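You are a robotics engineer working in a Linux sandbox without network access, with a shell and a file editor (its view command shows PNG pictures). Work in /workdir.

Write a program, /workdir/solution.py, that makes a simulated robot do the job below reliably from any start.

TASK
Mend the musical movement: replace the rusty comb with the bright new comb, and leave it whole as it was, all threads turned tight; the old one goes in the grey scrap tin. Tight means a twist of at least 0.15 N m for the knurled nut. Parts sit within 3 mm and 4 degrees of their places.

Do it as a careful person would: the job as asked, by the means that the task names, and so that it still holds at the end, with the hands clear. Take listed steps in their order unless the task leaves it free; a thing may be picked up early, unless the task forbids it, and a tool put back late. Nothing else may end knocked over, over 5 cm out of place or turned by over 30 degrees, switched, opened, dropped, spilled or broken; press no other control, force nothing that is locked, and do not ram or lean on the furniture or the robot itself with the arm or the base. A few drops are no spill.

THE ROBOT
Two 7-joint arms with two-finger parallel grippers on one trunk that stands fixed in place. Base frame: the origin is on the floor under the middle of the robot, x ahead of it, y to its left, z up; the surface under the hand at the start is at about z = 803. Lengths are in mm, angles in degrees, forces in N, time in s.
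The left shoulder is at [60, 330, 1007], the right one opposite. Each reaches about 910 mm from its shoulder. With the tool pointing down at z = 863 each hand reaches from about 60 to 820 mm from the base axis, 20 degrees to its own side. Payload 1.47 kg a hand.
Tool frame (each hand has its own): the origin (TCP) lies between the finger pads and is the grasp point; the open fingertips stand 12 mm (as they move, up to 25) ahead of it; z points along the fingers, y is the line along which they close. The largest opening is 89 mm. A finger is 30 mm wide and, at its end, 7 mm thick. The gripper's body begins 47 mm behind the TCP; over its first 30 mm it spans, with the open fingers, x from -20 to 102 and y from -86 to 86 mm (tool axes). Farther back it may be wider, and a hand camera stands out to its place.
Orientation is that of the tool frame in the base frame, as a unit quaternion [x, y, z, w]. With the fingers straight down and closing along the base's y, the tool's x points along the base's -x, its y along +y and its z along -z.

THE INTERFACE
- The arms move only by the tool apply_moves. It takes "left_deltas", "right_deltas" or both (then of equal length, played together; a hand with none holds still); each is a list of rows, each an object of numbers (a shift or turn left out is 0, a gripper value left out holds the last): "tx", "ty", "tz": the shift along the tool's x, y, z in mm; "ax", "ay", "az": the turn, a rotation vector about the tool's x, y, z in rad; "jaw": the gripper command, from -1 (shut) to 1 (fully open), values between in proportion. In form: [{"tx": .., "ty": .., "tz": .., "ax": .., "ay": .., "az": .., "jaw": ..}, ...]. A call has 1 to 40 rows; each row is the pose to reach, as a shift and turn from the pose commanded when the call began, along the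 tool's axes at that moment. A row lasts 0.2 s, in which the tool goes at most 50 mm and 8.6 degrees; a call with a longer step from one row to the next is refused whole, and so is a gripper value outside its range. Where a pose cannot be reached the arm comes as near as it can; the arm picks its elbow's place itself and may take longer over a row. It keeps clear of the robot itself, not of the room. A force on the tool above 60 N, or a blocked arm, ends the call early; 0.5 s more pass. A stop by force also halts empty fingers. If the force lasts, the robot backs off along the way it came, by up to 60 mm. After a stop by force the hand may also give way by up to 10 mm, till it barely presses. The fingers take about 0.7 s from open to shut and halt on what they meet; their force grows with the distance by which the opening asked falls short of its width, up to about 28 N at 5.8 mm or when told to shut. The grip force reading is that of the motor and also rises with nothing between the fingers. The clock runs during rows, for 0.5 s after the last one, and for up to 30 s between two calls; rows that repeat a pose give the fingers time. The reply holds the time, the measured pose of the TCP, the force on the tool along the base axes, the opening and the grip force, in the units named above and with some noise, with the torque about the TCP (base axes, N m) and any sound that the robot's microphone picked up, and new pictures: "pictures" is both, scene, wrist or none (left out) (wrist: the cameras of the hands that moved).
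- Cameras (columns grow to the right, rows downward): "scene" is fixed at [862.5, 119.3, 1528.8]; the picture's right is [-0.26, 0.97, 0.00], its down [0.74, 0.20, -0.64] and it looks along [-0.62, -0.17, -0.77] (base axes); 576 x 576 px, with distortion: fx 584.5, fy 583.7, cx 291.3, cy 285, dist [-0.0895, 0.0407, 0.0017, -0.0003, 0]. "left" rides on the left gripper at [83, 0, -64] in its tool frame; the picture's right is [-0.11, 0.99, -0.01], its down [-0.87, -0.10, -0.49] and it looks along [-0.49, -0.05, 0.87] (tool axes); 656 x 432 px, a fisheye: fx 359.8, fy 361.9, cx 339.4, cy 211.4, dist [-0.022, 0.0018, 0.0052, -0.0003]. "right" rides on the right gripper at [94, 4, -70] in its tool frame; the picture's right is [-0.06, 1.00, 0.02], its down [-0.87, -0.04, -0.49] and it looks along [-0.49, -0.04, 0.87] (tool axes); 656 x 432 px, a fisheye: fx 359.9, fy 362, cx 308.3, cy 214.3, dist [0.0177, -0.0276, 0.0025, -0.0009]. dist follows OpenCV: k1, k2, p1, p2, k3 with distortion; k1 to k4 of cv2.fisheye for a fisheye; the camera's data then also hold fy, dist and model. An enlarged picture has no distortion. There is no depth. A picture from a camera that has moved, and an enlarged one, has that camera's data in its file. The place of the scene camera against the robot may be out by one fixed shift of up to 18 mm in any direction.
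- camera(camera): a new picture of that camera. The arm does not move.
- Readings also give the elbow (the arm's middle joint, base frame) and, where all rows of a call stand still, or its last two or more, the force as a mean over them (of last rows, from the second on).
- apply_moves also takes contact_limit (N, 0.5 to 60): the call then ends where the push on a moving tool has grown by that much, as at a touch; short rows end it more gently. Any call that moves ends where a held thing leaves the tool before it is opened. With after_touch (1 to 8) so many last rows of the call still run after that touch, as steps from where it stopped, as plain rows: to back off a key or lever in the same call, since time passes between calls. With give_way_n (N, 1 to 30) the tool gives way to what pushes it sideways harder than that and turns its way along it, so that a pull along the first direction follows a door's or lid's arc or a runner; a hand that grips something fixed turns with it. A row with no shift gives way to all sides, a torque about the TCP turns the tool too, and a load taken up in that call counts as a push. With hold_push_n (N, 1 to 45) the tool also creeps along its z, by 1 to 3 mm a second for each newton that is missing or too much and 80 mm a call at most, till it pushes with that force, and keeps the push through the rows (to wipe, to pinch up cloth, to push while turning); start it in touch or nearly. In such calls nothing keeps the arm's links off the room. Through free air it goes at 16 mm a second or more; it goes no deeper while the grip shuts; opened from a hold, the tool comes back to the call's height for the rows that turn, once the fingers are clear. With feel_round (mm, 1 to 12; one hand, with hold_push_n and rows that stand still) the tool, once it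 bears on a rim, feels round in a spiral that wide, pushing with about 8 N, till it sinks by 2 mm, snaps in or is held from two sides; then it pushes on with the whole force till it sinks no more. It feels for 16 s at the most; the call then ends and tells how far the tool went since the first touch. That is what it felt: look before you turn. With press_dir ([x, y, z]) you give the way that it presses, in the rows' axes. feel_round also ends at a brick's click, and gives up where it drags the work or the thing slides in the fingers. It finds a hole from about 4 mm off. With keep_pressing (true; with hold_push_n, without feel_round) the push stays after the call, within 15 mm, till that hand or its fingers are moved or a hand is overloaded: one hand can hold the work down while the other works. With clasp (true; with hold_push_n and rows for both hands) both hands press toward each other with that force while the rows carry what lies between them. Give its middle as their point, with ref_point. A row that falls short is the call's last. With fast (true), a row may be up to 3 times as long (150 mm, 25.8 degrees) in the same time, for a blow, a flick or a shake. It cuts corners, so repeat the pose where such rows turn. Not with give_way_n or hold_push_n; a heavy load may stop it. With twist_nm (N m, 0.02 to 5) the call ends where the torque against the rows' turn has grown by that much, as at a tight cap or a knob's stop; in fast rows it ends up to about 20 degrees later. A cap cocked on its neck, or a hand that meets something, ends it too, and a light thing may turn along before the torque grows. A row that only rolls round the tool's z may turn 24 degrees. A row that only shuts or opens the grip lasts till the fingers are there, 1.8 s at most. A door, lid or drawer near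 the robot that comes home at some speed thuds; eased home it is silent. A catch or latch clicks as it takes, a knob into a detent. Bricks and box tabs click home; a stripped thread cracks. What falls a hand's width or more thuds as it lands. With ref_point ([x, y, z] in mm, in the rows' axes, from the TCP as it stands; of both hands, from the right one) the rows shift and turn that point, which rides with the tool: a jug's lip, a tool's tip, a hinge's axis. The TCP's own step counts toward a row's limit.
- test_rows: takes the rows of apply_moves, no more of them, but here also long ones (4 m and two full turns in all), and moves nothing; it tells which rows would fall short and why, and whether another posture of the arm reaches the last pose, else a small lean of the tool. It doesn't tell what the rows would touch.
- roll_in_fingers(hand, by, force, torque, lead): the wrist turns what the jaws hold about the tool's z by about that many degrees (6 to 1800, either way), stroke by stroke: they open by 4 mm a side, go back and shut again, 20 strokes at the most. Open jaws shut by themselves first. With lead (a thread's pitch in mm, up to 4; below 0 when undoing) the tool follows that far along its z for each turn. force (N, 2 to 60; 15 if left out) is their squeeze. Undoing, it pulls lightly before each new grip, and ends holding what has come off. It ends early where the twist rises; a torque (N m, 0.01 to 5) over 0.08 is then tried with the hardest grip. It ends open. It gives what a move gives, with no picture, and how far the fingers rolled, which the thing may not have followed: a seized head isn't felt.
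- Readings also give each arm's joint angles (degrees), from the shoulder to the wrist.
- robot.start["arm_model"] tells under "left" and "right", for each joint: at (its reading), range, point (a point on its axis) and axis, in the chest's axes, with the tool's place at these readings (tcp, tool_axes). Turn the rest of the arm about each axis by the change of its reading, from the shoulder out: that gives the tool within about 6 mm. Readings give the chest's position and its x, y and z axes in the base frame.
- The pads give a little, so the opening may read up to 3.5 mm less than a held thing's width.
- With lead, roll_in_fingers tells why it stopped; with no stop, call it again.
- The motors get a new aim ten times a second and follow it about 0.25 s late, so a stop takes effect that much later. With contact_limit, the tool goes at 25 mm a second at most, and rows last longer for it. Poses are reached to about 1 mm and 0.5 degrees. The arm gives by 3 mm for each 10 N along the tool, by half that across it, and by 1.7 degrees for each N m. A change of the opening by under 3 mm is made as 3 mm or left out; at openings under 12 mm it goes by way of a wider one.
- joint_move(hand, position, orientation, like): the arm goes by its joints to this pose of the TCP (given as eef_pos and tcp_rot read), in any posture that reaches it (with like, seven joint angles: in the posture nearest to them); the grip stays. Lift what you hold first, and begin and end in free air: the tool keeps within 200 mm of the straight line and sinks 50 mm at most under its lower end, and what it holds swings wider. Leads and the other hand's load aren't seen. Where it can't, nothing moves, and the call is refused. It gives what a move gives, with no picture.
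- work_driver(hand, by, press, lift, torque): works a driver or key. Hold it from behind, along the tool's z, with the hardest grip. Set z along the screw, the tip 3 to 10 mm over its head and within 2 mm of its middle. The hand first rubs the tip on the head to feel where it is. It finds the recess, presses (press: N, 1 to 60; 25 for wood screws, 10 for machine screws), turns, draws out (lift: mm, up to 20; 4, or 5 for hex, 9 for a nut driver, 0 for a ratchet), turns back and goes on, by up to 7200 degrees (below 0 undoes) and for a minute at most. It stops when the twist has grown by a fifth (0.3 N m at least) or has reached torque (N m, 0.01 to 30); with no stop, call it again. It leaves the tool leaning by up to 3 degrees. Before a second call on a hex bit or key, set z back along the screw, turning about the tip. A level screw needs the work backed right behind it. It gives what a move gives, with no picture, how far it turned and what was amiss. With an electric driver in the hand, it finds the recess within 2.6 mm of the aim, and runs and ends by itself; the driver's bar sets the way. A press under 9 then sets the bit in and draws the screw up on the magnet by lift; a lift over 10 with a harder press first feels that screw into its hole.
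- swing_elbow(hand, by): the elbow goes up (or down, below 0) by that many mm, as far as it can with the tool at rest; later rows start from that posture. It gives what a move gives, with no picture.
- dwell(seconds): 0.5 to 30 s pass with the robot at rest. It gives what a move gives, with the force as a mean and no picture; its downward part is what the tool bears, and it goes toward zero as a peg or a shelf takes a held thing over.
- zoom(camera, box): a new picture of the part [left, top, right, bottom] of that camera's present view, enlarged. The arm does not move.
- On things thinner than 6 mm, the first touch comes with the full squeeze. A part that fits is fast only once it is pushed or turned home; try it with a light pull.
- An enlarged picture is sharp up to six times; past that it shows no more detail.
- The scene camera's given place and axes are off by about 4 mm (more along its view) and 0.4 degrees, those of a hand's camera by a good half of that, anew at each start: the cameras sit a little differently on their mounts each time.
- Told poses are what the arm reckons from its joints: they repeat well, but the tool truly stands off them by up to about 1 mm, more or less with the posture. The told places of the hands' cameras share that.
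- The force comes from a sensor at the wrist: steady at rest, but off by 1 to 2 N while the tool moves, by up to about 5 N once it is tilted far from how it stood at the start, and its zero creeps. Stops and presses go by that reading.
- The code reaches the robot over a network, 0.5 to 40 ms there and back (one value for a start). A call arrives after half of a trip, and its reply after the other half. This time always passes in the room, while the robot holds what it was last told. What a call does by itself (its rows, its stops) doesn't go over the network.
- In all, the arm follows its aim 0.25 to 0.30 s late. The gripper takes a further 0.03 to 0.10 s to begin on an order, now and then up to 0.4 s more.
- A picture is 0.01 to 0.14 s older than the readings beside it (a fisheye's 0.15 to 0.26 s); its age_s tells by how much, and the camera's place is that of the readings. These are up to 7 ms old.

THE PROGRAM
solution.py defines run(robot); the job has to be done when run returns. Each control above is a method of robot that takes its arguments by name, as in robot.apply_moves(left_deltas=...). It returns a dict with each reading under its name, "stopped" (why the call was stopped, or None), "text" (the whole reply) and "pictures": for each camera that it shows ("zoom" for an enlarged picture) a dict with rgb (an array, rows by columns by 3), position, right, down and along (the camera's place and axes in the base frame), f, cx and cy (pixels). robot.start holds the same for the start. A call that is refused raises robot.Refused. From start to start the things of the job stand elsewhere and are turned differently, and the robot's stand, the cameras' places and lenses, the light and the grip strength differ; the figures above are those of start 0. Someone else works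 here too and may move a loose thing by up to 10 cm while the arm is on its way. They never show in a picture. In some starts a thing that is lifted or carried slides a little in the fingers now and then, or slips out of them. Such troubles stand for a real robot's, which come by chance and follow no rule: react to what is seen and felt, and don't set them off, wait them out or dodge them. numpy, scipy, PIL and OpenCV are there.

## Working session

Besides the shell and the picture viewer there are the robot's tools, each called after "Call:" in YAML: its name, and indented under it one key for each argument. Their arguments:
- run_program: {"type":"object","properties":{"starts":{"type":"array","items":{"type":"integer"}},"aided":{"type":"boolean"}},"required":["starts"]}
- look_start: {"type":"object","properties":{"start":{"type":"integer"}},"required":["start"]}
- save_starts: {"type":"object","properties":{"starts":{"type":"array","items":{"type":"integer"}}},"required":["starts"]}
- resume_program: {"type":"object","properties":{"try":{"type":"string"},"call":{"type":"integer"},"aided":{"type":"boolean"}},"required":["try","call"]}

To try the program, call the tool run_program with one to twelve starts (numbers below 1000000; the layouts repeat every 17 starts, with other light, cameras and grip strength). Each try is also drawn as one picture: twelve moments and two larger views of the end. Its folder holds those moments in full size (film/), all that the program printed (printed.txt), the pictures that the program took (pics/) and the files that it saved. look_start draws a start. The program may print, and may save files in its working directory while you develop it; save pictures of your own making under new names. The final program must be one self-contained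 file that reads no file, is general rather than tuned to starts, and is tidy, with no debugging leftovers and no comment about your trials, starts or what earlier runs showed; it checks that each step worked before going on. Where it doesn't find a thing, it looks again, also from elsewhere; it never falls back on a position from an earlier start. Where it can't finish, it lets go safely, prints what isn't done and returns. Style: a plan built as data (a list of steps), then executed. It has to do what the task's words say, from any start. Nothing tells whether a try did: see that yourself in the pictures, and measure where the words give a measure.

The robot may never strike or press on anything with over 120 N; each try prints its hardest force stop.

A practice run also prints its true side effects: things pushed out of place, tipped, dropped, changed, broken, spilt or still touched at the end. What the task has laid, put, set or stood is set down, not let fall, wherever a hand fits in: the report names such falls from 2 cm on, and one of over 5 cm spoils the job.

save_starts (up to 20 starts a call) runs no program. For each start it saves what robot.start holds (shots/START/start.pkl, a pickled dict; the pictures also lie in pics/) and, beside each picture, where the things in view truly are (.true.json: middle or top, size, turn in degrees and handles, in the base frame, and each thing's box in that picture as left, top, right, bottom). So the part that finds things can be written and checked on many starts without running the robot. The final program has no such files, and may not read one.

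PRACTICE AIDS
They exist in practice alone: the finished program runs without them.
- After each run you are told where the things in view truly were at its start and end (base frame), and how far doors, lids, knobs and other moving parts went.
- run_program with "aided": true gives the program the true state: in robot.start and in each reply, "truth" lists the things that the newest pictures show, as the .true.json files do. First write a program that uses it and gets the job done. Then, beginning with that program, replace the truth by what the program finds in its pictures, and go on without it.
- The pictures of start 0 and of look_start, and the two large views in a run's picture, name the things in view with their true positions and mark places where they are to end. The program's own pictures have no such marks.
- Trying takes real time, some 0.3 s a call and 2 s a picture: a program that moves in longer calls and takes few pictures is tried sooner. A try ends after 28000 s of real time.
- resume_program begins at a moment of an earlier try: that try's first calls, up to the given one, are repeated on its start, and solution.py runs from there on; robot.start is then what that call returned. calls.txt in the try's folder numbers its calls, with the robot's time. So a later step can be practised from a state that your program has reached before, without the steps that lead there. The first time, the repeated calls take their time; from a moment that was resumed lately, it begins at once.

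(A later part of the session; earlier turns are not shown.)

```bash
cd /workdir/dev; cat parts/50_table.py parts/60_bench.py
```

```text
# -------------------------------------------------------------------- table

def disc(radius):
    return np.hypot(*np.ogrid[-radius:radius + 1, -radius:radius + 1]) <= radius + 0.3


def middle_value(layers):
    """The median over layers that have gaps; infinite where fewer than two tell."""
    count = np.isfinite(layers).sum(0)
    middle = np.take_along_axis(np.sort(layers, 0), count[None] // 2, 0)[0]
    return np.where(count >= 2, middle, np.inf)


def outside(points, frame, limits):
    """How far points lie outside a level box, as seen from above."""
    local = frame.inverse()(points)[..., :2]
    return np.linalg.norm(local - np.clip(local, limits[0, :2], limits[1, :2]), axis=-1)


class Table:
    """A map of the table top: where it is bare, and how tall the strange things on it may be."""

    CELL, CORNER, CELLS = 3.0, np.array([120.0, -720.0]), (330, 480)
    SLIM, BULKY = 40.0, 128.0

    def __init__(self, views, z, things):
        self.z = z
        axes = [self.CORNER[k] + self.CELL * np.arange(self.CELLS[k]) for k in (0, 1)]
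        self.points = grid(*axes, [z]).reshape(*self.CELLS, 3)
        gap = np.min([outside(self.points, *solid) for thing in things for solid in thing.solids()[:2]], 0)
        strangeness = middle_value([self.strangeness(view, (gap > 15) & (gap < 40)) for view in views])
        plain = ndimage.binary_opening(strangeness < 1, disc(2))
        labels = ndimage.label(plain)[0]
        sizes = np.bincount(labels.ravel())
        joined = plain & np.isin(labels, labels[gap < 22]) & (sizes[labels] > 150)
        self.inland = self.distance_from_rim(joined | (gap == 0))
        known = np.isfinite(strangeness) & (self.inland > 9)
        doubtful = known & ~plain & (gap > 20)
        strange = ndimage.binary_dilation(doubtful & (strangeness > 1.7), iterations=12, mask=doubtful)
        self.bare = known & ~strange & (ndimage.binary_dilation(joined, disc(4)) | (gap <= 20))
        bulky = ndimage.distance_transform_edt(strange) * self.CELL > 27
        self.heights = np.maximum(self.SLIM * strange, self.BULKY * ndimage.binary_dilation(bulky, disc(7), 2))

    def strangeness(self, view, border):
        """How unlike the bare top each cell looks in one view; 1 is the limit."""
        seen = ndimage.binary_erosion(view.sees(self.points[::3, ::3])).repeat(3, 0).repeat(3, 1)
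        if (seen & border).sum() < 300:
            return np.full(self.CELLS, np.nan)
        colours = np.log(view.colours(self.points, 1.0) + 0.1)
        colours -= np.median(colours[seen & border], 0)
        light = colours.mean(-1)
        hue = np.linalg.norm(colours - light[..., None], axis=-1)
        slope = np.linalg.norm(np.dstack([cv2.Sobel(colours, -1, *order) / 8 for order in ((0, 1), (1, 0))]), axis=-1)
        return np.where(seen, np.max([hue / 0.17, abs(light - 0.1) / 0.6, slope / 0.085], 0), np.nan)

    def distance_from_rim(self, top):
        """The table ends where its known top has a long straight border."""
        hull = cv2.approxPolyDP(cv2.convexHull(self.points[top][:, :2].astype(np.float32)), 8, True)[:, 0]
        beside, middle = ndimage.binary_dilation(top, disc(4)), self.points[top].mean(0)[:2]
        inland = np.full(self.CELLS, 1000.0)
        for a, b in zip(hull, np.roll(hull, 1, 0)):
            if np.linalg.norm(b - a) > 100 and self.at(beside, np.linspace(a, b, 40)).mean() > 0.55:
                normal = unit(b - a)[::-1] * [1, -1]
                inland = np.minimum(inland, (self.points[..., :2] - a) @ normal * np.sign((middle - a) @ normal))
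        return inland

    def at(self, layer, points):
        cells = np.clip(np.round((points[..., :2] - self.CORNER) / self.CELL), 0, np.subtract(self.CELLS, 1)).astype(int)
        return layer[cells[..., 0], cells[..., 1]]

    def relief(self, things, margin):
        """The height of all that stands on the table, each thing widened by the margin."""
        relief = (self.z + self.heights).astype(np.float32)
        for frame, limits in (solid for thing in things for solid in thing.solids()):
            corners = frame(grid(*(limits + np.outer([-margin, margin], [1, 1, 0])).T))
            outline = cv2.convexHull(np.round((corners[:, 1::-1] - self.CORNER[::-1]) / self.CELL).astype(np.int32))
            relief = np.maximum(relief, cv2.fillConvexPoly(np.zeros_like(relief), outline, corners[:, 2].max()))
        return relief

    def clearance(self, relief, points):
        return np.min(points[:, 2] - self.at(relief, points))

    def shun(self, point):
        self.bare &= np.linalg.norm((self.points - point)[..., :2], axis=-1) > 30


# ---------------------------------------------------------- what lies where

ROUGH_TABLE_HEIGHT = 803.0
GOOD_FIT = 0.5
# How far a guess may be off: x, y, z, three turns, size and width.
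LYING = (2, 2, 0, 0, 0, 2, 0.003, 0)
SEATED = (0.3, 0.3, 0.3, 0.1, 0.1, 0.3, 0.002, 0)
THREADED = (0.2, 0.2, 2, 0.1, 0.1, 0, 0, 0)
JUST_GRIPPED = (3, 3, 0, 0, 1, 2, 0, 0)
SUNK_IN_HAND = (0.15, 0.6, 3, 0, 1, 1, 0, 0)
SWUNG_IN_HAND = (2, 0.6, 1.5, 0, 3, 1, 0, 0)
TUMBLED, SEEN_AGAIN = (3, 3, 4, 12, 12, 12, 0, 0), (0.6, 0.6, 0.6, 0, 0, 0, 0, 0)
UNMEASURED = (3, 3, 0, 0, 0, 2, 0.02, 0)
TIN_LYING = (2, 2, 0.5, 0, 0, 2, 0.025, 0.03)
SEEN_FROM_AFAR = (5, 5, 8, 0, 0, 3, 0.03, 0.03)


class Bench:
    """The things of the job, kept up to date from pictures."""

    def __init__(self):
        self.movement, self.tin = Thing("movement", MOVEMENT), Thing("scrap tin", TIN)
        self.parts = {part.name: part for part in (
            Thing("cover", COVER, (0, 0, COVER_SEAT)),
            Thing("first nut", NUT, (STUD_X, STUD_Y, NUT_SEAT)),
            Thing("second nut", NUT, (-STUD_X, STUD_Y, NUT_SEAT)),
            Thing("clamp bar", BAR, (0, STUD_Y, BAR_SEAT)),
            Thing("rusty comb", comb_shape(RUST), (0, STUD_Y, COMB_SEAT)),
            Thing("new comb", comb_shape(STEEL), (0, STUD_Y, COMB_SEAT)))}
        for part in self.parts.values():
            if part.name != "new comb":
                part.carrier, part.local = self.movement, part.seat
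        self.table = None

    @property
    def things(self):
        return [t for t in (self.movement, self.tin, *self.parts.values())
                if t.local and (t.carrier is not self.movement or self.movement.local)]

    def carried_by(self, thing):
        return [part for part in self.parts.values() if part.carrier is thing]

    def relief(self, margin, without=None):
        return self.table.relief([t for t in self.things if t is not without and not isinstance(t.carrier, Arm)], margin)

    def lay_table_at(self, z):
        self.table.z = z
        for thing in self.things:
            if not thing.carrier:
                thing.rest_at(thing.pose.at_height(z))

    def resize(self, scale):
        self.movement.scale = np.ones(3) * scale
        for part in self.parts.values():
            part.scale = self.movement.scale
            if part.carrier is self.movement:
                part.local = part.seat

    def outline(self, thing):
        """The level edges of a thing, in its frame; the movement is seen together with its parts."""
        parts = self.carried_by(thing) if thing is self.movement else []
        return np.concatenate([thing.edges] + [part.local(part.edges[::2]) for part in parts])

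    def stud_edges(self, eye):
        """The comb's block and the sides of the studs, as seen from a point in the movement's frame."""
        edges = [rectangle(-37.9, 37.9, STUD_Y - 8.1, STUD_Y + 8.1, COMB_SEAT, 4, 1)]
        for x in (-STUD_X, STUD_X):
            foot = np.array([x, STUD_Y, COMB_SEAT + 2])
            side = 2.35 * unit(np.cross(UP, eye - foot))
            if np.linalg.norm((eye - foot)[:2]) > 40:
                edges += [segment(foot + s, foot + s + 24 * UP, 2) for s in (side, -side)]
        return np.concatenate(edges) * self.movement.scale

    def solids_beside(self, thing, opaque=False):
        return [solid for other in self.things if thing not in (other, other.carrier) for solid in other.solids(None, opaque)]

    def fit(self, views, thing, guess, spread, reaches=(1.6, 1.0, 0.6, 0.6), edges=None):
        """How well the thing fits near a guess, with its pose and the change of its size."""
        others, parts = self.solids_beside(thing, True), self.carried_by(thing)
        edges = self.outline(thing) if edges is None else edges
        if thing is self.movement:
            edges = np.concatenate([edges, self.stud_edges(guess.inverse()(views[0].pose.p))])
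        pivot = Pose()
        if isinstance(thing.carrier, Arm):
            pivot = Pose(UP * (thing.shape.grip[0] + 6), guess.R.T @ thing.carrier.pose.R)

        def posed(values):
            return guess @ pivot @ nudge(values) @ pivot.inverse(), 1 + values[6] + values[7] * np.array([0, 1, 0])

        def sights(values):
            pose, growth = posed(values)
            return [(view, pose(edges * growth)) for view in views]

        def solids(values):
            pose = posed(values)[0]
            return others + thing.solids(pose, True) + [s for part in parts for s in part.solids(pose @ part.local, True)]

        values, share = fit_edges(sights, spread, reaches, solids)
        return (share, *posed(values))

    def candidates(self, view, thing, guess, radius, turns, cell, count):
        """Likely poses of a thing within a radius and a turn of the guess, with their scores."""
        edges = self.outline(thing)
        step = np.degrees(1.6 * cell / np.abs(edges[..., 0]).max())
        turns = min(turns, thing.shape.period / 2)
        yaws = np.linspace(-turns, turns, 2 * int(np.ceil(turns / step)) + 1)
        matches = match_edges(view, edges[::1 + len(edges) // 150], guess, radius, yaws, cell, 4 * count)
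        others = [t for t in self.things if t is not thing and not t.carrier and t.shape.period == thing.shape.period]
        return [(score, pose) for score, pose in matches if thing.has_its_hue(view, pose)
                and (not self.table or self.table.at(self.table.inland, pose.p) > -10)
                and all(pose.distance_to(other.pose) > 14 for other in others)][:count]

    def best_fit(self, view, thing, guesses, radius, turns, spread):
        """The share of edges that fit, and the pose, where a thing fits best around some guesses."""
        cell = 2.0 if thing is self.tin else max(0.5 if thing.shape is NUT else 0.8, radius / 120)
        reaches = (2.5, 1.6, 1.0, 1.0) if thing is self.tin else (1.6, 1.0, 0.6, 0.6)
        found = [c for guess in guesses for c in self.candidates(view, thing, guess, radius, turns, cell, 4)]
        fits = [self.fit([view], thing, pose, spread, reaches) for score, pose in sorted(found, key=first)[-4:]
                if score > 0.75 * max(found, key=first)[0]]
        return max(fits, key=first, default=(0, None))[:2]

    def recognise(self, view, thing, guesses=None, radius=12.0, turns=10.0):
        """Looks for a thing in a view; where it is found, its pose is brought up to date."""
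        spread = TIN_LYING if thing is self.tin else LYING
        share, pose = self.best_fit(view, thing, guesses or [thing.pose], radius, turns, spread)
        if share > GOOD_FIT:
            thing.rest_at(pose, thing.carrier)
        return share > GOOD_FIT

    def gauge(self, view, thing):
        """Takes the pose of a thing just gripped, while its height is still known."""
        share, pose, _ = self.fit([view], thing, thing.pose, JUST_GRIPPED, (2.5, 1.6, 1.0, 0.6, 0.6))
        if share > GOOD_FIT:
            thing.rest_at(pose, thing.carrier)

    def recognise_held(self, view, thing):
        """Finds how a thing sits in the fingers, where it may have sunk or even swung."""
        tool = thing.carrier.pose
        share, pose, _ = max((self.fit([view], thing, thing.pose.shifted(-UP * sunk), SUNK_IN_HAND)
                              for sunk in (0, -2, 2, 4, 6, 8)), key=first)
        if share < GOOD_FIT + 0.2:
            hinge = tool @ Pose([0, 0, 18])
            guesses = [hinge @ nudge([0, 0, sunk, 0, angle, 0]) @ hinge.inverse() @ thing.pose
                       for sunk, angle in grid([0, 4], range(-36, 37, 6))]
            swung = self.best_fit(view, thing, guesses, 14, 6, SWUNG_IN_HAND)
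            share, pose = swung if swung[0] > share + 0.08 else (share, pose)
        if share > GOOD_FIT:
            thing.rest_at(pose, thing.carrier)
        return share > GOOD_FIT

    def recognise_seated(self, view, part):
        """Whether a part is seen on its seat in the movement."""
        seat = self.movement.pose @ part.seat
        if part.shape is NUT:
            share, pose, _ = max((self.fit([view], part, seat.shifted(UP * z), THREADED) for z in (0, 2, 4, 6)), key=first)
            seat = seat.at_height(pose.p[2])
        else:
            share, pose, _ = self.fit([view], part, seat, LYING if part.shape is COVER else SEATED)
            seat = level([*pose.p[:2], seat.p[2]], pose.yaw) if part.shape is COVER else seat
        there = share > GOOD_FIT and part.has_its_hue(view, pose)
        if there:
            part.rest_at(seat, self.movement)
        return there

    def may_lie_at(self, part, pose):
        """Whether a part would neither float there nor stick in something."""
        points = np.concatenate([frame(lattice(limits, 6)) for frame, limits in part.solids(pose)])
        gaps = np.minimum(gap_to(points, self.solids_beside(part)), points[:, 2] - self.table.z)
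        on_table = self.table.at(self.table.inland, pose.p) > -10
        return on_table and gaps.min() < 5 and np.mean(gaps < -2) < (0.4 if part.shape.clear else 0.2)

    def tumbled_guesses(self, views, part, middle, radius):
        """The likeliest poses of a part that may lie any way up, on the table or on other things."""
        centre, size = part.limits.mean(0), part.limits[1, 0]
        cell, turns, templates = 1.2 + size / 32, [], []
        for pitch, roll in part.shape.tumbles:
            tipped = Pose(R=turn("y", pitch) @ turn("x", roll)) @ Pose(-centre)
            edges = tipped(part.all_edges)
            edges = edges[in_sight(UP * 1e4, edges.mean(1), part.solids(tipped, True))]
            edges = edges[np.linspace(0, len(edges) - 1, 60).astype(int)]
            for yaw in np.arange(0, part.shape.period or 360, np.degrees(1.6 * cell / size)):
                turns.append(level([0, 0, 0], yaw) @ tipped)
                templates.append(edges @ turn("z", yaw).T)
        matches = match_in_space(views, templates, middle, radius, 62 + centre[2], cell, self.solids_beside(part))
        guesses = []
        for index in np.argsort([-score for score, _ in matches])[:600]:
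            pose = turns[index].shifted(matches[index][1])
            rivals = [other for other in guesses if np.linalg.norm(pose(centre) - other(centre)) < 4 * cell]
            if len(rivals) < 6 and all(pose.angle_to(other) > 25 for other in rivals) and self.may_lie_at(part, pose):
                guesses.append(pose)
        return [pose for pose in guesses if any(part.has_its_hue(view, pose) for view in views)][:30]

    def recognise_tumbled(self, views, part, middle, radius):
        """Looks for a part in views from several sides; where it is found, its pose is brought up to date."""
        edges, found = part.all_edges, []
        for guess in self.tumbled_guesses(views, part, middle, radius):
            pose = self.fit(views, part, guess, TUMBLED, (3, 2, 1.5, 1.0), edges)[1]
            shares = [self.fit([view], part, pose, SEEN_AGAIN, (1.0, 0.6), edges)[0] for view in views]
            found += [(np.mean(sorted(shares)[1:]), pose)] if self.may_lie_at(part, pose) else []
        self.found = found
        share, pose = max(found, key=first, default=(0, None))
        if share > GOOD_FIT:
            part.rest_at(pose)
        return share > GOOD_FIT

    def discover(self, views, thing, z):
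        """Takes the likeliest pose of a thing in views from high up; tells whether there is one."""
        cell = float(np.clip(thing.limits[1, 0] / 30, 1.2, 2.5))
        found = [c for view in views for c in self.candidates(view, thing, Pose([*view.pose.p[:2], z]), 230, 180, cell, 2)]
        score, pose = max(found, key=first, default=(0, None))
        if score > 0.25:
            thing.rest_at(pose)
        return score > 0.25

    def triangulate(self, views, thing):
        """Fits a thing in several views; tells the height at which it lies."""
        spread = SEEN_FROM_AFAR if thing is self.tin else (*SEEN_FROM_AFAR[:7], 0)
        thing.rest_at(self.fit(views, thing, thing.pose, spread, (7, 5, 3, 2, 1.5))[1])
        return thing.pose.p[2]

    def measure_movement(self, view):
        """Finds the movement's size and pose, either way round, in a close view; tells whether it is there."""
        movement, fits = self.movement, []
        for way in (0, 180):
            guess, trials = movement.pose @ level([0, 0, 0], way), []
            for scale in np.arange(0.92, 1.11, 0.02):
                self.resize(scale)
                trials += [(*c, scale) for c in self.candidates(view, movement, guess, 20, 8, 1.2, 1)]
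            _, guess, scale = max(trials, key=first, default=(0, guess, 1.0))
            self.resize(scale)
            share, pose, growth = self.fit([view], movement, guess, UNMEASURED)
            fits.append((share, pose, scale * growth))
        share, pose, scale = max(fits, key=first)
        self.resize(scale if share > GOOD_FIT else 1.0)
        if share > GOOD_FIT:
            movement.rest_at(pose)
        return share > GOOD_FIT

    # Goals are lists of an orientation, the points where it may be had, and their costs.

    def free_spots(self, thing):
        """Where a thing can stand on the bare table, with room for the fingers."""
        table = self.table
        room = ndimage.distance_transform_edt(self.relief(0, thing) < table.z + 1) * table.CELL
        firm = np.where(table.bare, table.inland, 0)
        away = np.linalg.norm(table.points - self.movement.pose([0, STUD_Y, 0]), axis=-1)
        near = ((room > 15) & (firm > 15) & (away < 380))[::2, ::2]
        points, away = table.points[::2, ::2][near] * [1, 1, 0] + UP * table.z, away[::2, ::2][near]
        sole, span = lattice(thing.limits * [1, 1, 0], 13), thing.shape.grip[2] / 2 + 12
        with_fingers = np.concatenate([sole, lattice(box(-14, 14, -span, span, 0, 0), 13)])
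        goals = []
        for yaw in self.movement.pose.yaw + np.arange(0, 360, 12):
            R = turn("z", yaw)
            gap = table.at(room, points[:, None] + with_fingers @ R.T).min(1) - 6 * thing.shape.clear
            rim = table.at(firm, points[:, None] + sole @ R.T).min(1)
            costs = 0.4 * away + 6 * np.maximum(0, 22 - gap) + np.interp(rim, [0, 40, 110], [350, 100, 0])
            good = (gap > 5) & (rim > 10)
            goals.append((R, points[good], costs[good]))
        return goals

    def seats(self, part):
        seat = self.movement.pose @ part.seat
        yaws = range(0, 360, 15) if part.shape is NUT else [0]
        return [(seat.R @ turn("z", yaw), seat.p[None], np.zeros(1)) for yaw in yaws]

    def spots_in_tin(self, comb):
        """Where a comb can be put on the tin's floor: flat or, to reach farther, edge first."""
        goals, inner = [], self.tin.limits[1, :2] - 6
        middles = grid(np.arange(-36, 37, 4), np.arange(-24, 25, 4), [3])
        for yaw, toward, tilt in np.concatenate([grid(range(0, 360, 15), [0], [0]),
                                                 grid(range(0, 360, 15), range(0, 360, 45), [8, 16])]):
            R = turn("z", toward) @ turn("x", tilt) @ turn("z", yaw - toward)
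            corners = comb.corners(Pose(R=R))
            low, high = corners.min(0), corners.max(0)
            gap = (inner - np.abs(middles[:, :2]) - (high - low)[:2] / 2).min(1)
            points = self.tin.pose(middles - [*(low + high)[:2] / 2, low[2]])
            goals.append((self.tin.pose.R @ R, points[gap > 7], 8 * (20 - gap[gap > 7]) + 15 * tilt - 10 * low[2]))
        return goals
```

```bash
cd /workdir/dev; cat parts/70_reach.py parts/80_mender.py
```

```text
# ------------------------------------------------------ choosing how to grip

def hand_points(opening, fingers=True):
    points = np.concatenate([lattice(limits, 13) for limits in hand_boxes(opening)])
    return points[(points[:, 2] > -135) & (fingers | (points[:, 2] < -35))]


def grips(thing, leaning):
    """Tool poses, in a thing's frame, that grip it, each with its cost."""
    round_grip = thing.shape is NUT or thing.shape is COVER
    leans = (0, 15, 30, 42, 50, 62) if thing.shape is COVER else (0, 15, -15, 30, -30) if leaning else (0,)
    options = []
    for yaw, lean in grid(np.arange(0, 360, 20 if round_grip else 180), leans):
        tool, low_side = downward([0, 0, 0], yaw, lean), -15 if lean >= 0 else 15
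        low_corner = [low_side * max(0, 1 - abs(lean) / 35), 0, thing.shape.grip[0] * thing.scale[2]]
        shift = turn("z", yaw) @ low_corner - tool([low_side, 0, tips_ahead(thing.width)])
        options.append((abs(lean) * (2 if thing.shape is COVER else 30), tool.shifted(shift)))
    return options


def effort(arm, pose):
    """How awkward tool poses of one orientation are for an arm; infinite where it cannot work in them."""
    outward = unit((pose.p - arm.shoulder) * [1, 1, 0])
    roll = np.abs(wrap(pose.spin()[0] - heading(outward.T)))
    stretch = arm.stretch(pose.shifted(UP * 30))
    leans_back = outward @ pose.R[:, 2] < 0.6 * np.linalg.norm(pose.R[:2, 2]) - 0.3 * (pose.tilt < 11)
    cost = 0.2 * roll + 3 * np.maximum(0, stretch - 600) + 2 * np.maximum(0, 300 - pose.p[..., 0]) + 300 * leans_back
    return np.where((stretch > FULL_STRETCH) | (roll > FULL_ROLL), np.inf, cost)


def choose(bench, thing, arms, grip_options, goals):
    """The best arm, grip and goal for moving a thing, or None."""
    table, opening = bench.table, thing.shape.grip[2]
    wide, body = bench.relief(8, thing), hand_points(opening, fingers=False)
    close, hand = bench.relief(2, thing), hand_points(opening)

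    def crowding(arm, pose, grip):
        """The cost of the hand's coming too close to other things; of the fingers', on the table alone."""
        tool = pose @ grip
        lack = 4 - table.clearance(wide, np.concatenate([tool(body), arm.wrist_points(tool)]))
        if pose.p[2] < table.z + 1:
            lack = max(lack, -1 - table.clearance(close, tool(hand)))
        return 300 + 5 * lack if lack > 0 else 0

    options = []
    for arm in arms:
        for cost, grip in grip_options:
            if thing.local and thing.carrier is not arm:
                cost = cost + effort(arm, thing.pose @ grip) + crowding(arm, thing.pose, grip)
            for R, points, costs in goals if np.isfinite(cost) else []:
                totals = cost + costs + effort(arm, Pose(points, R) @ grip)
                options += [(totals[i], arm, grip, Pose(points[i], R)) for i in np.argsort(totals)[:40:4]
                            if np.isfinite(totals[i])]
    best = (np.inf,)
    for cost, arm, grip, goal in sorted(options, key=first):
        if cost < best[0]:
            best = min(best, (cost + crowding(arm, goal, grip), arm, grip, goal), key=first)
    return best[1:] or None


# ----------------------------------------------------------------- the work

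SURVEY_ROUNDS = (((440, 100), (750, 100), (720, 320), (470, 320)),
                 ((330, 40), (600, 20), (620, 480), (330, 480)))
PITCH, STROKE = 0.8, 264.0
TIGHT, SURELY_TIGHT = 0.17, 0.21     # N m, with a margin for the noise of the reading
FEELING_ROUND = ((0, 0), (1, 0), (-1, 0), (0, 1.2), (0, -1.2), (2.2, 0), (-2.2, 0),
                 (1.5, 1.5), (-1.5, -1.5), (1.5, -1.5), (-1.5, 1.5))


class Mender:
    """The skills that the steps of the plan call on."""

    def __init__(self, robot):
        self.arms = [Arm(robot, side) for side in ("left", "right")]
        self.bench = Bench()

    # Moving about

    def rest(self, arm):
        if not arm.resting:
            arm.move(arm.drawn_in(arm.aim.at_height(max(arm.aim.p[2], ROUGH_TABLE_HEIGHT + 190))))
            arm.move(arm.pose_at([300, 420 * arm.outward, ROUGH_TABLE_HEIGHT + 350, -100 * arm.outward, 0, 0]))
            arm.resting = True

    def use(self, arm):
        for other in self.arms:
            if other is not arm or arm.tangled():
                self.rest(other)
        if arm.resting:
            arm.resting = False
            if self.bench.table:
                arm.unfold(self.bench.table.z + 210)

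    def nearest_arm(self, point):
        return min(self.arms, key=lambda arm: (not arm.held, np.linalg.norm(point - arm.shoulder)))

    def travel(self, arm, goal):
        """Brings the hand and its load to a pose, or as near above it as the things there allow."""
        self.use(arm)
        table, relief = self.bench.table, self.bench.relief(12)
        load = [arm.held.local(lattice(arm.held.limits, 13))] if arm.held else []
        points = np.concatenate([hand_points(arm.opening), *load])
        way = [arm.aim] + arm.line(arm.aim, goal, 22)
        gaps = [table.clearance(relief, np.concatenate([pose(points), arm.wrist_points(pose)])) for pose in way]
        needs = np.array([pose.p[2] + max(0, 12 - gap) for pose, gap in zip(way, gaps)])
        arch = np.minimum(np.maximum.accumulate(needs), np.maximum.accumulate(needs[::-1])[::-1])
        way = [pose.at_height(z) for pose, z in zip(way, ndimage.maximum_filter1d(arch, 3))]
        way = [arm.aim] + [arm.drawn_in(pose, FULL_STRETCH + 3) for pose in
                           (way[0], *way, way[-1], *[goal.at_height(needs[-1])] * 3)]
        arm.follow([pose for a, b in zip(way, way[1:]) for pose in arm.line(a, b, 30)])

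    # Looking

    def overlook(self, arm, point, radius):
        """A view from higher up of the table around a point."""
        point = np.array([point[0], point[1], self.bench.table.z])
        pose = Pose(point + UP * 190, arm.aim.R) if arm.held else arm.facing(point, 300)
        self.travel(arm, arm.drawn_in(pose))
        return arm.look(point + grid([-radius, radius], [-radius, radius], [20]))

    def search(self, thing):
        """Looks for a thing that is not where it was, in widening steps."""
        bench, last = self.bench, thing.pose
        thing.rest_at(level([*last.p[:2], bench.table.z], last.yaw))
        start, turns = thing.pose, 60 if thing is bench.movement else 180
        for offset in sorted(grid([0, -150, 150], [0, -150, 150], [0]), key=np.linalg.norm):
            guess = start.shifted(offset)
            view = self.overlook(self.nearest_arm(guess.p), guess.p, 110 + 0.6 * thing.limits[1, 0])
            if bench.recognise(view, thing, [guess], 125, turns):
                return
        raise Trouble(f"the {thing.name} is not to be seen")

    def locate(self, arm, thing):
        """Looks at a thing from where the hand is; tells whether it is seen there, else searches for it."""
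        bench = self.bench
        base = thing.carrier or thing
        view = arm.look(base.surroundings(18))
        if not bench.recognise(view, base):
            self.search(base)
        elif base is thing or bench.recognise_seated(view, thing):
            return True
        else:
            raise Trouble(f"the {thing.name} is not seen in its place")
        return False

    def survey(self):
        bench, comb, views = self.bench, self.bench.parts["new comb"], []
        for stations in SURVEY_ROUNDS:
            for arm in self.arms:
                self.use(arm)
                arm.set_jaws(FULL_OPENING)
                shots = []
                for x, y in stations:
                    arm.move(arm.drawn_in(arm.facing([x, y * arm.outward, ROUGH_TABLE_HEIGHT], 430)))
                    shots.append((arm.look(), arm.pose))
                views += arm.calibrate(*zip(*shots))
            if all(bench.discover(views, thing, ROUGH_TABLE_HEIGHT) for thing in (bench.tin, comb)):
                z = 0.3 * bench.triangulate(views, bench.tin) + 0.7 * bench.triangulate(views, comb)
                if bench.discover(views, bench.movement, z):
                    bench.table = Table(views, z, (bench.movement, bench.tin, comb))
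                    return bench.lay_table_at(z)
        raise Trouble("the movement, the new comb and the tin are not all to be seen")

    def touch_table(self):
        bench, probe = self.bench, Thing("fingertip", NUT)
        choice = choose(bench, probe, self.arms, grips(probe, False)[:1], bench.free_spots(probe))
        if not choice:
            raise Trouble("no bare table is within reach")
        arm, grip, spot = choice
        arm.set_jaws(15)
        self.travel(arm, (spot @ grip).shifted(UP * 18))
        if not arm.bear_on(arm.pose.p[2] - tips_ahead(15) - bench.table.z + 12):
            bench.table.shun(spot.p)
            raise Trouble("the table is not where it seemed to be")
        bench.lay_table_at(arm.pose.p[2] - tips_ahead(arm.opening))

    def measure_movement(self):
        movement = self.bench.movement
        for offset in ([0, 0, 0], [-40, 0, 0], [0, 40, 0]):
            if self.bench.measure_movement(self.overlook(self.nearest_arm(movement.pose.p), movement.pose.p + offset, 125)):
                return
        raise Trouble("the movement is not seen clearly")

    # Taking and putting

    def reach_over(self, thing, plan_grip):
        """Brings open fingers over a thing, until it is seen right under them."""
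        for _ in range(6):
            arm, grip = plan_grip()
            self.use(arm)
            arm.set_jaws(thing.shape.grip[2])
            expected = thing.pose
            self.travel(arm, expected @ grip)
            if self.locate(arm, thing) and expected.distance_to(thing.pose) < 8:
                return arm, thing.pose @ grip
        raise Trouble(f"the {thing.name} is not seen under the fingers")

    def line_up(self, arm, tool, tolerance):
        above = tool.at_height(arm.aim.p[2])
        arm.move(above)
        arm.settle(above, tolerance)

    def close_on(self, arm, thing, tool):
        self.line_up(arm, tool, 1.0)
        if arm.feel(UP * (tool.p[2] - arm.pose.p[2]), 4):
            if arm.pose.p[2] > tool.p[2] + 2.5:
                raise Trouble(f"the fingers met something on their way to the {thing.name}")
            tool = tool.at_height(max(tool.p[2], arm.pose.p[2] + 0.6))
        arm.settle(tool, 0.6)
        self.shut_on(arm, thing)

    def shut_on(self, arm, thing):
        arm.idle_twist = arm.reading("moment")[2]
        arm.set_jaws(0)
        if not -3.5 < arm.opening - thing.width < 2.5:
            raise Trouble(f"the fingers did not close on the {thing.name}")

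    def lift(self, arm, thing):
        """Draws a gripped thing straight up, clear of the studs or the table."""
        movement, top = self.bench.movement, thing.pose.p[2] + 6
        if thing.carrier is movement:
            top = movement.pose.p[2] + (STUD_TOP + 4) * movement.scale[2]
        thing.rest_at(thing.pose, arm)
        arm.held = thing
        self.bench.gauge(arm.look(thing.surroundings(14)), thing)
        for _ in range(3):
            if not arm.feel(UP * max(1, top - thing.pose.p[2]), 7, 3):
                return
        raise Trouble(f"the {thing.name} does not come free")

    def take(self, thing, goals):
        """Picks a thing up for these goals; it goes by way of the table where one grip cannot do."""
        bench = self.bench

        def direct():
            return choose(bench, thing, self.arms, grips(thing, False), goals(thing))

        def plan_grip():
            choice = direct() or choose(bench, thing, self.arms, grips(thing, True), self.halfway(thing))
            if not choice:
                raise Trouble(f"the {thing.name} is out of reach")
            return choice[:2]

        for _ in range(3):
            if thing.carrier not in self.arms:
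                arm, tool = self.reach_over(thing, plan_grip)
                self.close_on(arm, thing, tool)
                self.lift(arm, thing)
            arm = thing.carrier
            if choose(bench, thing, [arm], [(0, thing.local.inverse())], goals(thing)):
                return arm
            self.set_down(arm, self.halfway)
        raise Trouble(f"the {thing.name} cannot be brought within reach of its place")

    def halfway(self, thing):
        """Free spots that cost the less, the better both arms reach them."""
        return [(R, points, costs + 5 * np.maximum(
            0, np.max([np.linalg.norm((points - arm.shoulder)[:, :2], axis=1) for arm in self.arms], 0) - 660))
            for R, points, costs in self.bench.free_spots(thing)]

    def carry_over(self, arm, goals, host=None):
        """Brings a held thing over a goal, with its grip and the host seen afresh; gives its pose there."""
        bench, thing = self.bench, arm.held
        for _ in range(5):
            choice = choose(bench, thing, [arm], [(0, thing.local.inverse())], goals(thing))
            if not choice:
                raise Trouble(f"no place for the {thing.name} is within reach")
            _, grip, goal = choice
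            self.travel(arm, goal @ grip)
            if not bench.recognise_held(arm.look(thing.surroundings(14)), thing) and host:
                raise Trouble(f"the {thing.name} is not seen clearly between the fingers")
            if not host:
                return goal
            expected = host.pose
            if not bench.recognise(arm.look(host.surroundings(14)), host):
                self.search(host)
            elif expected.distance_to(host.pose) < 10:
                return host.pose @ expected.inverse() @ goal
        raise Trouble(f"the {host.name} is not seen under the hand")

    def lower(self, arm, goal, tolerance=1.5):
        """Lowers the held thing until it bears on something; gives its height over the goal."""
        thing = arm.held
        self.line_up(arm, goal @ thing.local.inverse(), tolerance)
        met = arm.bear_on(thing.pose.p[2] - goal.p[2] + 5)
        return thing.pose.p[2] - goal.p[2] if met else -np.inf

    def release(self, arm, shape):
        arm.set_jaws(shape.grip[2])
        self.travel(arm, arm.aim)

    def let_go(self, arm, pose, carrier=None):
        thing, arm.held = arm.held, None
        thing.rest_at(pose, carrier)
        self.release(arm, thing.shape)

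    def set_down(self, arm, goals):
        thing = arm.held
        for _ in range(4):
            goal = self.carry_over(arm, goals)
            if abs(self.lower(arm, goal)) < 8:
                self.let_go(arm, goal)
                self.locate(arm, thing)
                return
            self.bench.table.shun(goal.p)
        raise Trouble(f"no firm place is found for the {thing.name}")

    # Turning the nuts

    def over_nut(self, nut, roll):
        """The arm for a nut on its stud, and the tool's pose that grips it."""
        arm = self.nearest_arm(nut.pose.p)
        return arm, downward(nut.pose.p + UP * (NUT.grip[0] + tips_ahead(nut.width)), arm.bearing(nut.pose.p) + roll)

    def grip_nut(self, nut, roll):
        def plan_grip():
            arm, tool = self.over_nut(nut, roll)
            if arm.stretch(tool.shifted(UP * 25)) > FULL_STRETCH + 3:
                raise Trouble(f"the {nut.name} is out of reach")
            return arm, nut.pose.inverse() @ tool

        arm, tool = self.reach_over(nut, plan_grip)
        self.close_on(arm, nut, tool)
        return arm, tool

    def regrip(self, arm, nut, tool):
        arm.set_jaws(nut.width + 9)
        back = arm.screwing(arm.roll(tool) - arm.roll(arm.aim), 23.5, 0)
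        arm.follow(back + arm.line(back[-1], tool, 5))
        arm.settle(tool, 0.7)
        self.shut_on(arm, nut)

    def draw_nearer(self):
        """Slides the movement by its nearer nut until both studs are within easy reach."""
        bench = self.bench
        for _ in range(4):
            reaches = []
            for nut in (part for part in bench.carried_by(bench.movement) if part.shape is NUT):
                arm, tool = self.over_nut(nut, 0)
                reaches.append((arm.stretch(tool.shifted(UP * 30)), arm, nut))
            stretch, far_arm, far_nut = max(reaches, key=first)
            if stretch < FULL_STRETCH - 4:
                return
            arm, _ = self.grip_nut(min(reaches, key=first)[2], 0)
            arm.feel(unit((far_arm.shoulder - far_nut.pose.p) * [1, 1, 0]) * min(25, stretch - EASY_STRETCH + 8), 20)
            self.release(arm, NUT)
            self.locate(arm, bench.movement)
        raise Trouble("the movement cannot be brought within reach")

    def unscrew(self, name):
        nut = self.bench.parts[name]
        if nut.carrier is not self.bench.movement:
            return
        self.draw_nearer()
        arm, tool = self.grip_nut(nut, -STROKE / 2)
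        arm.move(arm.aim.shifted(-UP * 3))        # pressed down, the movement does not turn along
        arm.follow(arm.screwing(48, 6, PITCH))
        arm.move(arm.aim.shifted(UP * 3))
        for _ in range(14):
            arm.follow(arm.screwing(STROKE / 2 - arm.roll(arm.aim), 23.5, PITCH))
            end = arm.aim
            if not arm.feel(UP * 4, 3, 0.6):
                nut.rest_at(nut.pose.at_height(arm.pose.p[2] - tips_ahead(nut.width) - NUT.grip[0]), nut.carrier)
                return self.lift(arm, nut)
            arm.move(end)
            tool = tool.at_height(end.p[2])
            self.regrip(arm, nut, tool)
        raise Trouble(f"the {name} does not come off")

    def tighten(self, name):
        nut, movement = self.bench.parts[name], self.bench.movement
        arm, tool = self.grip_nut(nut, STROKE / 2)
        lowest, twist = tool.p[2] - nut.local.p[2] + nut.seat.p[2], None
        for _ in range(14):
            arm.move(arm.aim.shifted(-UP))
            seated = arm.play(arm.screwing(-STROKE / 2 - arm.roll(arm.aim), 12, PITCH), twist_nm=0.07)
            tool = tool.at_height(max(lowest, tool.p[2] - PITCH * STROKE / 360))
            self.regrip(arm, nut, tool)
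            twist = self.pull_tight(arm) if seated else None
            if twist is not None:
                nut.rest_at(movement.pose @ nut.seat, movement)
                break
        self.release(arm, NUT)
        if twist is None or twist < TIGHT:
            raise Trouble(f"the {name} does not come tight")
        if self.locate(arm, nut) and nut.local.p[2] > nut.seat.p[2] + 2:
            raise Trouble(f"the {name} is fast but not down on the bar")

    def pull_tight(self, arm):
        """Turns a seated nut on in small steps, pressing the movement down so that it stays put.

        It ends when the twist is high enough or has had time to get there; gives that twist,
        or None if the nut still runs freely.
        """
        twists, highest, firm_steps = [0.0] * 3, 0.0, 0
        arm.move(arm.aim.shifted(-UP * 5))
        for _ in range(40):
            arm.follow(arm.screwing(-2.5, 2.5, PITCH))
            twists.append(arm.reading("moment")[2] - arm.idle_twist)
            highest = max(highest, np.mean(twists[-4:]))
            firm_steps += highest > 0.12
            if highest >= SURELY_TIGHT or firm_steps > 9:
                break
        arm.move(arm.aim.shifted(UP * 5))
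        return highest if firm_steps else None

    # Whole steps

    def parking(self, thing):
        """Free spots; a nut leaves the best one for the clamp bar, which needs more room."""
        bench, bar = self.bench, self.bench.parts["clamp bar"]
        spots = bench.free_spots(thing)
        kept = thing.shape is NUT and bar.carrier and choose(bench, bar, self.arms, grips(bar, False), bench.free_spots(bar))
        return [(R, points, costs + 300 * (outside(points, kept[2], bar.limits) < 42))
                for R, points, costs in spots] if kept else spots

    def set_aside(self, name):
        self.set_down(self.take(self.bench.parts[name], self.parking), self.parking)

    def scrap(self, name):
        bench, comb = self.bench, self.bench.parts[name]
        arm = self.take(comb, bench.spots_in_tin)
        self.search(bench.tin)
        goal = self.carry_over(arm, bench.spots_in_tin)
        if not -8 < self.lower(arm, goal) < 10:
            raise Trouble(f"the {name} does not come down on the floor of the tin")
        self.let_go(arm, level([*goal.p[:2], comb.corners()[:, 2].min()], goal.yaw))
        self.locate(arm, comb)
        self.search(bench.tin)
        if outside(comb.corners(), bench.tin.pose, bench.tin.limits).max() > 0:
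            raise Trouble(f"the {name} does not lie in the tin")

    def fit(self, name):
        bench, part = self.bench, self.bench.parts[name]
        arm = self.take(part, bench.seats)
        for offset in FEELING_ROUND:
            seat = self.carry_over(arm, bench.seats, bench.movement)
            height = self.lower(arm, seat.shifted(arm.aim.R @ [*offset, 0] * [1, 1, 0]), 0.45)
            if -4 < height < {NUT: 7.0, COVER: 2.5}.get(part.shape, 4.0):
                self.let_go(arm, bench.movement.pose @ part.seat, bench.movement)
                self.locate(arm, part)
                return
            arm.feel(UP * max(4, bench.movement.pose.p[2] + STUD_TOP * part.scale[2] + 6 - part.pose.p[2]), 12, 3)
        raise Trouble(f"the {name} does not go down onto its seat")

    def withdraw(self):
        for arm in self.arms:
            self.rest(arm)

    def recover(self):
        """Frees the hands after something went wrong; what is still held stays in hand."""
        for arm in self.arms:
            if arm.held and arm.opening < 0.5 * arm.held.width:
                arm.held.rest_at(level([*arm.held.pose.p[:2], self.bench.table.z], arm.held.pose.yaw))
                arm.held = None
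            if not arm.held:
                arm.set_jaws(max(arm.opening, 34))
            if self.bench.table and not arm.resting:
                self.travel(arm, arm.aim)

    def give_up(self):
        for arm in self.arms:
            try:
                if arm.held:
                    self.set_down(arm, self.bench.free_spots)
            finally:
                if arm.held:
                    arm.bear_on(arm.pose.p[2] - self.bench.table.z)
                    self.let_go(arm, arm.held.pose)
        self.withdraw()
```

```bash
cd /workdir/dev; cat parts/90_plan.py guard.py hooks.py build.sh fall.py st.py ed.py; ls /workdir /workdir/runs 2>/dev/null | head -80
```

```text
# ----------------------------------------------------------------- the plan

PLAN = [
    ("find the things on the table", Mender.survey),
    ("feel the height of the table", Mender.touch_table),
    ("measure the movement", Mender.measure_movement),
    ("take off the cover", Mender.set_aside, "cover"),
    ("undo the first nut", Mender.unscrew, "first nut"),
    ("set the first nut aside", Mender.set_aside, "first nut"),
    ("undo the second nut", Mender.unscrew, "second nut"),
    ("set the second nut aside", Mender.set_aside, "second nut"),
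    ("take off the clamp bar", Mender.set_aside, "clamp bar"),
    ("put the rusty comb in the tin", Mender.scrap, "rusty comb"),
    ("fit the new comb", Mender.fit, "new comb"),
    ("put the clamp bar back", Mender.fit, "clamp bar"),
    ("put the second nut on its stud", Mender.fit, "second nut"),
    ("tighten the second nut", Mender.tighten, "second nut"),
    ("put the first nut on its stud", Mender.fit, "first nut"),
    ("tighten the first nut", Mender.tighten, "first nut"),
    ("put the cover back", Mender.fit, "cover"),
    ("take the hands away", Mender.withdraw),
]
ATTEMPTS = 3


def carry_out(robot, mender, title, skill, *arguments):
    """Tries one step a few times; tells whether it worked."""
    for attempt in range(ATTEMPTS):
        try:
            if attempt:
                mender.recover()
            skill(mender, *arguments)
            return True
        except (Trouble, robot.Refused) as trouble:
            print(f"{title}: {trouble}")
    return False


def run(robot):
    mender = Mender(robot)
    for index, step in enumerate(PLAN):
        if not carry_out(robot, mender, *step):
            carry_out(robot, mender, "let go", Mender.give_up)
            print("Not done:", "; ".join(title for title, *_ in PLAN[index:]))
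            return
    print("The movement is mended.")


import time as _time, pickle as _pickle, os as _os
class Guard:
    """development watchdog and recorder"""
    def __init__(s, robot, calls=250, secs=900):
        s._r = robot; s._n = 0; s._calls = calls; s._t0 = _time.time(); s._secs = secs
        s.start = robot.start; s.Refused = robot.Refused; s.tag = ''; s.state = None; s.truth = None; s.toolx = None; s._last = robot.start
        _os.makedirs('rec', exist_ok=True); s._log = open('moves.txt', 'w'); s._save(robot.start)
    def _save(s, rep):
        if rep.get('pictures'):
            s.truth = rep.get('truth')
            pics = {c: dict(p, rgb=cv2.imencode('.png', p['rgb'])[1]) for c, p in rep['pictures'].items()}
            _pickle.dump(dict(pictures=pics, truth=rep.get('truth'), tag=s.tag, state=s.state, last={k: v for k, v in s._last.items() if k not in ('pictures', 'truth', 'text')}), open(f'rec/{s._n:03d}.pkl', 'wb'))
    def __getattr__(s, name):
        f = getattr(s._r, name)
        def call(**kw):
            s._n += 1
            if s._n > s._calls or _time.time() - s._t0 > s._secs: raise SystemError('watchdog')
            rep = f(**kw)
            if 'left_eef_pos' in rep: s._last = rep
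            for h in ('left', 'right'):
                if h + '_deltas' in kw:
                    print(s._n, h, 't', rep['time'], 'real', round(_time.time() - s._t0), 'rows', len(kw[h + '_deltas']), {k: v for k, v in kw.items() if 'deltas' not in k}, 'p', rep[h+'_eef_pos'], 'F', rep[h+'_contact_force'], 'M', rep[h+'_moment'], 'open', rep[h+'_opening'], 'J', rep[h+'_joint angles'], rep['stopped'] or '', {k: v for k, v in rep.items() if 'sound' in k or 'hear' in k} or '', file=s._log, flush=True)
            s._save(rep)
            return rep
        return call


# ======== development hooks
def _log(*a): print(_G._n if _G else 0, *a, file=_LOG, flush=True)
_G = None; _LOG = None; _TRUTH = {}
def _fmt(p): return f"({p.p[0]:.1f} {p.p[1]:.1f} {p.p[2]:.1f} y{p.yaw:.1f} t{p.tilt:.1f})"
def _wrap(cls, name, after):
    f = getattr(cls, name)
    def g(*a, **k):
        r = f(*a, **k); after(r, *a, **k); return r
    setattr(cls, name, g)
def _after_fit(r, b, views, thing, guess, spread, *a):
    d = guess.inverse() @ r[1]; _FITS.append(f"{r[0]:.2f}")
_FITS = []
def _after_rec(r, b, view, thing, *a, **k):
    extra = ''
    if isinstance(thing.carrier, Arm): extra = 'inhand ' + _fmt(thing.local)
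    elif thing.carrier: extra = 'local ' + _fmt(thing.seat.inverse() @ thing.local)
    ts = [t for t in _G.truth or [] if thing.name.split()[-1] in t['name'] and 'foot_top_z' in t and 'walnut' not in t['name']]
    if ts:
        c = thing.pose(thing.limits.mean(0) * [1, 1, 0]); t = min(ts, key=lambda t: np.linalg.norm(np.r_[t['centre'][:2], t['foot_top_z'][0]] - c))
        e = c - np.r_[t['centre'][:2], t['foot_top_z'][0]]; e = e @ turn('z', heading(view.pose.p - c) if np.linalg.norm((view.pose.p - c)[:2]) > 30 and False else heading(-view.pose.R[:, 1] * 0 + _G.toolx))
        extra += f" ERR {e[0]:.1f} {e[1]:.1f} {e[2]:.1f} y{wrap(thing.pose.yaw - t['yaw']):.0f} T{t['tilt']}"
    _log('  see', thing.name, r, ' '.join(_FITS), _fmt(thing.pose), f'hue {thing.hue(view, thing.pose):.2f}', extra); _FITS.clear()
_wrap(Bench, 'fit', _after_fit); _wrap(Bench, 'recognise', _after_rec); _wrap(Bench, 'recognise_seated', _after_rec); _wrap(Bench, 'recognise_held', _after_rec); _wrap(Bench, 'gauge', lambda r, b, v, t: _after_rec('gauge', b, v, t))
_wrap(Bench, 'discover', lambda r, b, v, t, z: _log('  discover', t.name, r, _fmt(t.pose) if r else ''))
_wrap(Bench, 'measure_movement', lambda r, b, v: (_log('  measure', r, _FITS, b.movement.scale[0], _fmt(b.movement.pose)), _FITS.clear()))
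_wrap(Arm, 'calibrate', lambda r, a, *x: _log('  lens', a.side, a.lens_error.round(2)))
_wrap(Mender, 'pull_tight', lambda r, m, a: _log('  twist', r))
_wrap(Mender, 'lower', lambda r, m, a, g, *x: _log('  lower', a.held.name, round(r, 1), _fmt(g)))
_wrap(Mender, 'close_on', lambda r, m, a, t, tool: _log('  grip', t.name, a.side, a.opening, f'w {t.width:.1f} roll {a.roll(tool):.0f} tilt {tool.tilt:.0f} stretch {a.stretch(tool):.0f} dz {a.pose.p[2]-tool.p[2]:.1f}'))
_look = Arm.look
def _look2(self, points=None):
    b = _M.bench; _G.toolx = self.pose.R[:, 0]
    _G.state = dict(side=self.side, lens_error=self.lens_error, z=b.table.z if b.table else None,
        things={t.name: (t.local.p, t.local.R, t.scale, getattr(t.carrier, 'name', None) or getattr(t.carrier, 'side', None)) for t in b.things})
    return _look(self, points)
Arm.look = _look2
_carry_out = carry_out
def carry_out(robot, mender, title, *a):
    global _M
    _M = mender; robot.tag = title; _log('STEP', title, 't', robot._last['time'], 'real', round(_time.time() - robot._t0), 'cpu', round(_time.process_time()))
    print('#', title, file=robot._log)
    if title == 'measure the movement':
        t = mender.bench.table; _pickle.dump(dict(bare=t.bare, inland=t.inland.astype('f2'), heights=t.heights.astype('u1')), open('table.pkl', 'wb'))
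    return _carry_out(robot, mender, title, *a)
_Trouble_init = Trouble.__init__
def _tinit(self, *a): _Trouble_init(self, *a); _log('TROUBLE', *a)
Trouble.__init__ = _tinit
_run = run
def run(robot):
    global _G, _LOG
    _LOG = open('log.txt', 'w'); _G = Guard(robot, CALLS, SECS)
    _run(_G)
    _log('END t', _G._last['time'], 'real', round(_time.time() - _G._t0), 'cpu', round(_time.process_time()))
CALLS, SECS = 1100, 4000
#!/bin/sh
cd /workdir
if [ "$1" = final ]; then cat dev/head.py dev/parts/*.py > solution.py
else cat dev/head.py dev/parts/*.py dev/guard.py dev/hooks.py > solution.py; [ -n "$1" ] && printf '%s\n' "$1" >> solution.py; fi
python3 -c "import solution" && python3 -m pyflakes solution.py 2>/dev/null; wc -l solution.py
from st import *
import re,sys,time
from multiprocessing import Pool
cv2.setNumThreads(1)
def cases():
    J=[]
    for f in sorted(glob.glob('../runs/019*/log.txt')):
        for l in open(f):
            m=re.match(r'(\d+) DROP (.*?) at local',l)
            if m: J.append((f.split('/')[2],int(m[1]),m[2]))
    return J
def setup(j):
    run,n,name=j
    fs=[int(f[-7:-4]) for f in sorted(glob.glob(f'../runs/{run}/rec/*.pkl')) if int(f[-7:-4])<=n][-4:]
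    S=[state(run,k) for k in fs]; m=S[0][0]; b=m.bench; b.lay_table_at(b.table.z-1.4); t=b.parts[name]; mid=t.pose.p.copy()
    order=['first nut','second nut','clamp bar','rusty comb','new comb','cover']
    for o in order[:order.index(name)]: b.parts[o].local=None
    return m,t,[s[2] for s in S],mid
def go(j):
    m,t,V,mid=setup(j); b=m.bench; t0=time.time()
    T=[x for x in V[0].truth or [] if ' '.join(j[2].split()[-2 if 'comb' in j[2] else -1:]) in x['name'] and 'foot_top_z' in x and 'walnut' not in x['name']]
    ok=b.recognise_tumbled(V,t,mid,95); F=sorted(b.found,key=first)[::-1]; c=t.limits.mean(0)
    o=f'{j[0][-3:]} {j[1]} {j[2]:10s} {time.time()-t0:.0f}s '
    if F:
        s,p=F[0]; o+=f'{s:.2f} tilt {np.degrees(np.arccos(p.R[2,2])):.0f} next {max([f[0] for f in F if np.linalg.norm(f[1](c)-p(c))>5 or f[1].R[:,2]@p.R[:,2]<0.9 and "bar" not in j[2]],default=0):.2f}'
        if T: x=min(T,key=lambda x:np.linalg.norm(x['centre']-p(c))); o+=f" err {np.linalg.norm(x['centre']-p(c)):.1f} T{x['tilt']} off {np.abs(x['centre']-mid)[:2].max():.0f}"
        v=V[0]; im=draw(v,p(t.all_edges),t.solids(p,True)); u=v.project(p(c))[0].astype(int); r=int((t.limits[1,0]+14)/v.pixel_size(p.p))
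        im=np.pad(im,((900,900),(900,900),(0,0)))[u[1]+900-r:u[1]+900+r,u[0]+900-r:u[0]+900+r]; im=cv2.resize(im,(200,200),interpolation=cv2.INTER_AREA)
    else: im=np.zeros((200,200,3),'u1')
    cv2.putText(im,f'{j[0][-3:]} {j[1]} {F[0][0] if F else 0:.2f}',(2,14),0,0.5,(0,0,255),2)
    return o,im
if __name__=='__main__':
    J=[j for j in cases() if any(a in f'{j[0]} {j[1]} {j[2]}' for a in sys.argv[1:])]
    with Pool(2) as P: R=P.map(go,J,1)
    print('\n'.join(r[0] for r in R)); save([r[1] for r in R],7,200)
from lib import *
import json
np.set_printoptions(suppress=True,linewidth=200,precision=2)
class Rb: start=pickle.load(open('/workdir/shots/0/start.pkl','rb'))
def state(run,n):
    """mender and view as they were at picture n"""
    r=load(f'/workdir/runs/{run}/rec/{n:03d}.pkl'); m=Mender(Rb); b=m.bench; s=r['state']
    for a in m.arms: a.note(r['last']); a.aim=a.pose
    arm=[a for a in m.arms if a.side==s['side']][0]; arm.lens_error=s['lens_error']
    by={t.name:t for t in (b.movement,b.tin,*b.parts.values())}; by.update({a.side:a for a in m.arms})
    for k,(p,R,sc,c) in s['things'].items():
        t=by[k]; t.local=Pose(p,R); t.scale=sc; t.carrier=by.get(c)
        if c in('left','right'): t.carrier.held=t
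    t=Table.__new__(Table); t.z=s['z']
    if t.z:
        t.points=grid(*[t.CORNER[k]+t.CELL*np.arange(t.CELLS[k]) for k in (0,1)],[t.z]).reshape(*t.CELLS,3)
        for k,v in pickle.load(open(f'/workdir/runs/{run}/table.pkl','rb')).items(): setattr(t,k,v if k=='bare' else v.astype(float))
        b.table=t
    v=arm.view_of(list(r['pictures'].values())[0]); v.truth=r['truth']
    return m,arm,v
def overlay(m,v,names=None,k=1):
    im=None
    for t in m.bench.things:
        if names is None or t.name in names: im=draw(v,t.pose(t.edges),im=im,k=k)
    return im
def save(ims,cols=3,h=480):
    ims=[cv2.resize(i,(int(i.shape[1]*h/i.shape[0]),h),interpolation=cv2.INTER_AREA) for i in ims]
    rows=[np.hstack(ims[i:i+cols]) for i in range(0,len(ims),cols)]; W=max(r.shape[1] for r in rows)
    cv2.imwrite('/workdir/dev/v.png',np.vstack([np.pad(r,((0,0),(0,W-r.shape[1]),(0,0))) for r in rows])[...,::-1])
def tr(v,name): return [(t['centre'],t['yaw'],t['tilt']) for t in v.truth or [] if name in t['name'] and 'centre' in t]
def sub(part, old, new, count=1):
    import glob
    f=glob.glob(f'/workdir/dev/parts/{part}*.py')[0]; s=open(f).read()
    assert old in s, (part, old[:60])
    open(f,'w').write(s.replace(old,new) if count==0 else s.replace(old,new,count))
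def between(part, a, b, new):
    import glob
    f=glob.glob(f'/workdir/dev/parts/{part}*.py')[0]; s=open(f).read()
    i=s.index(a); j=s.index(b,i+1) if b else len(s)
    open(f,'w').write(s[:i]+new+s[j:])
/workdir:
dev
pics
runs
shots
solution.py
start0

/workdir/runs:
002_start0
004_start0
005_start0
006_start0
007_start0
008_start0
009_start0
010_start0
010_start1
010_start2
010_start3
011_start106
011_start107
011_start109
011_start110
011_start112
011_start114
011_start115
011_start116
011_start117
011_start118
012_start0
013_start0
014_start0
015_start0
016_start0
017_start120
017_start121
017_start122
017_start123
017_start124
017_start127
017_start132
017_start135
018_start119
018_start125
018_start126
018_start128
018_start129
018_start130
018_start131
018_start133
018_start134
018_start137
018_start141
018_start144
019_start119
019_start125
019_start126
019_start128
019_start130
019_start131
019_start133
019_start134
019_start137
019_start141
020_start154
020_start155
020_start156
020_start157
020_start159
020_start160
020_start161
020_start163
020_start165
020_start166
020_start167
020_start169
```

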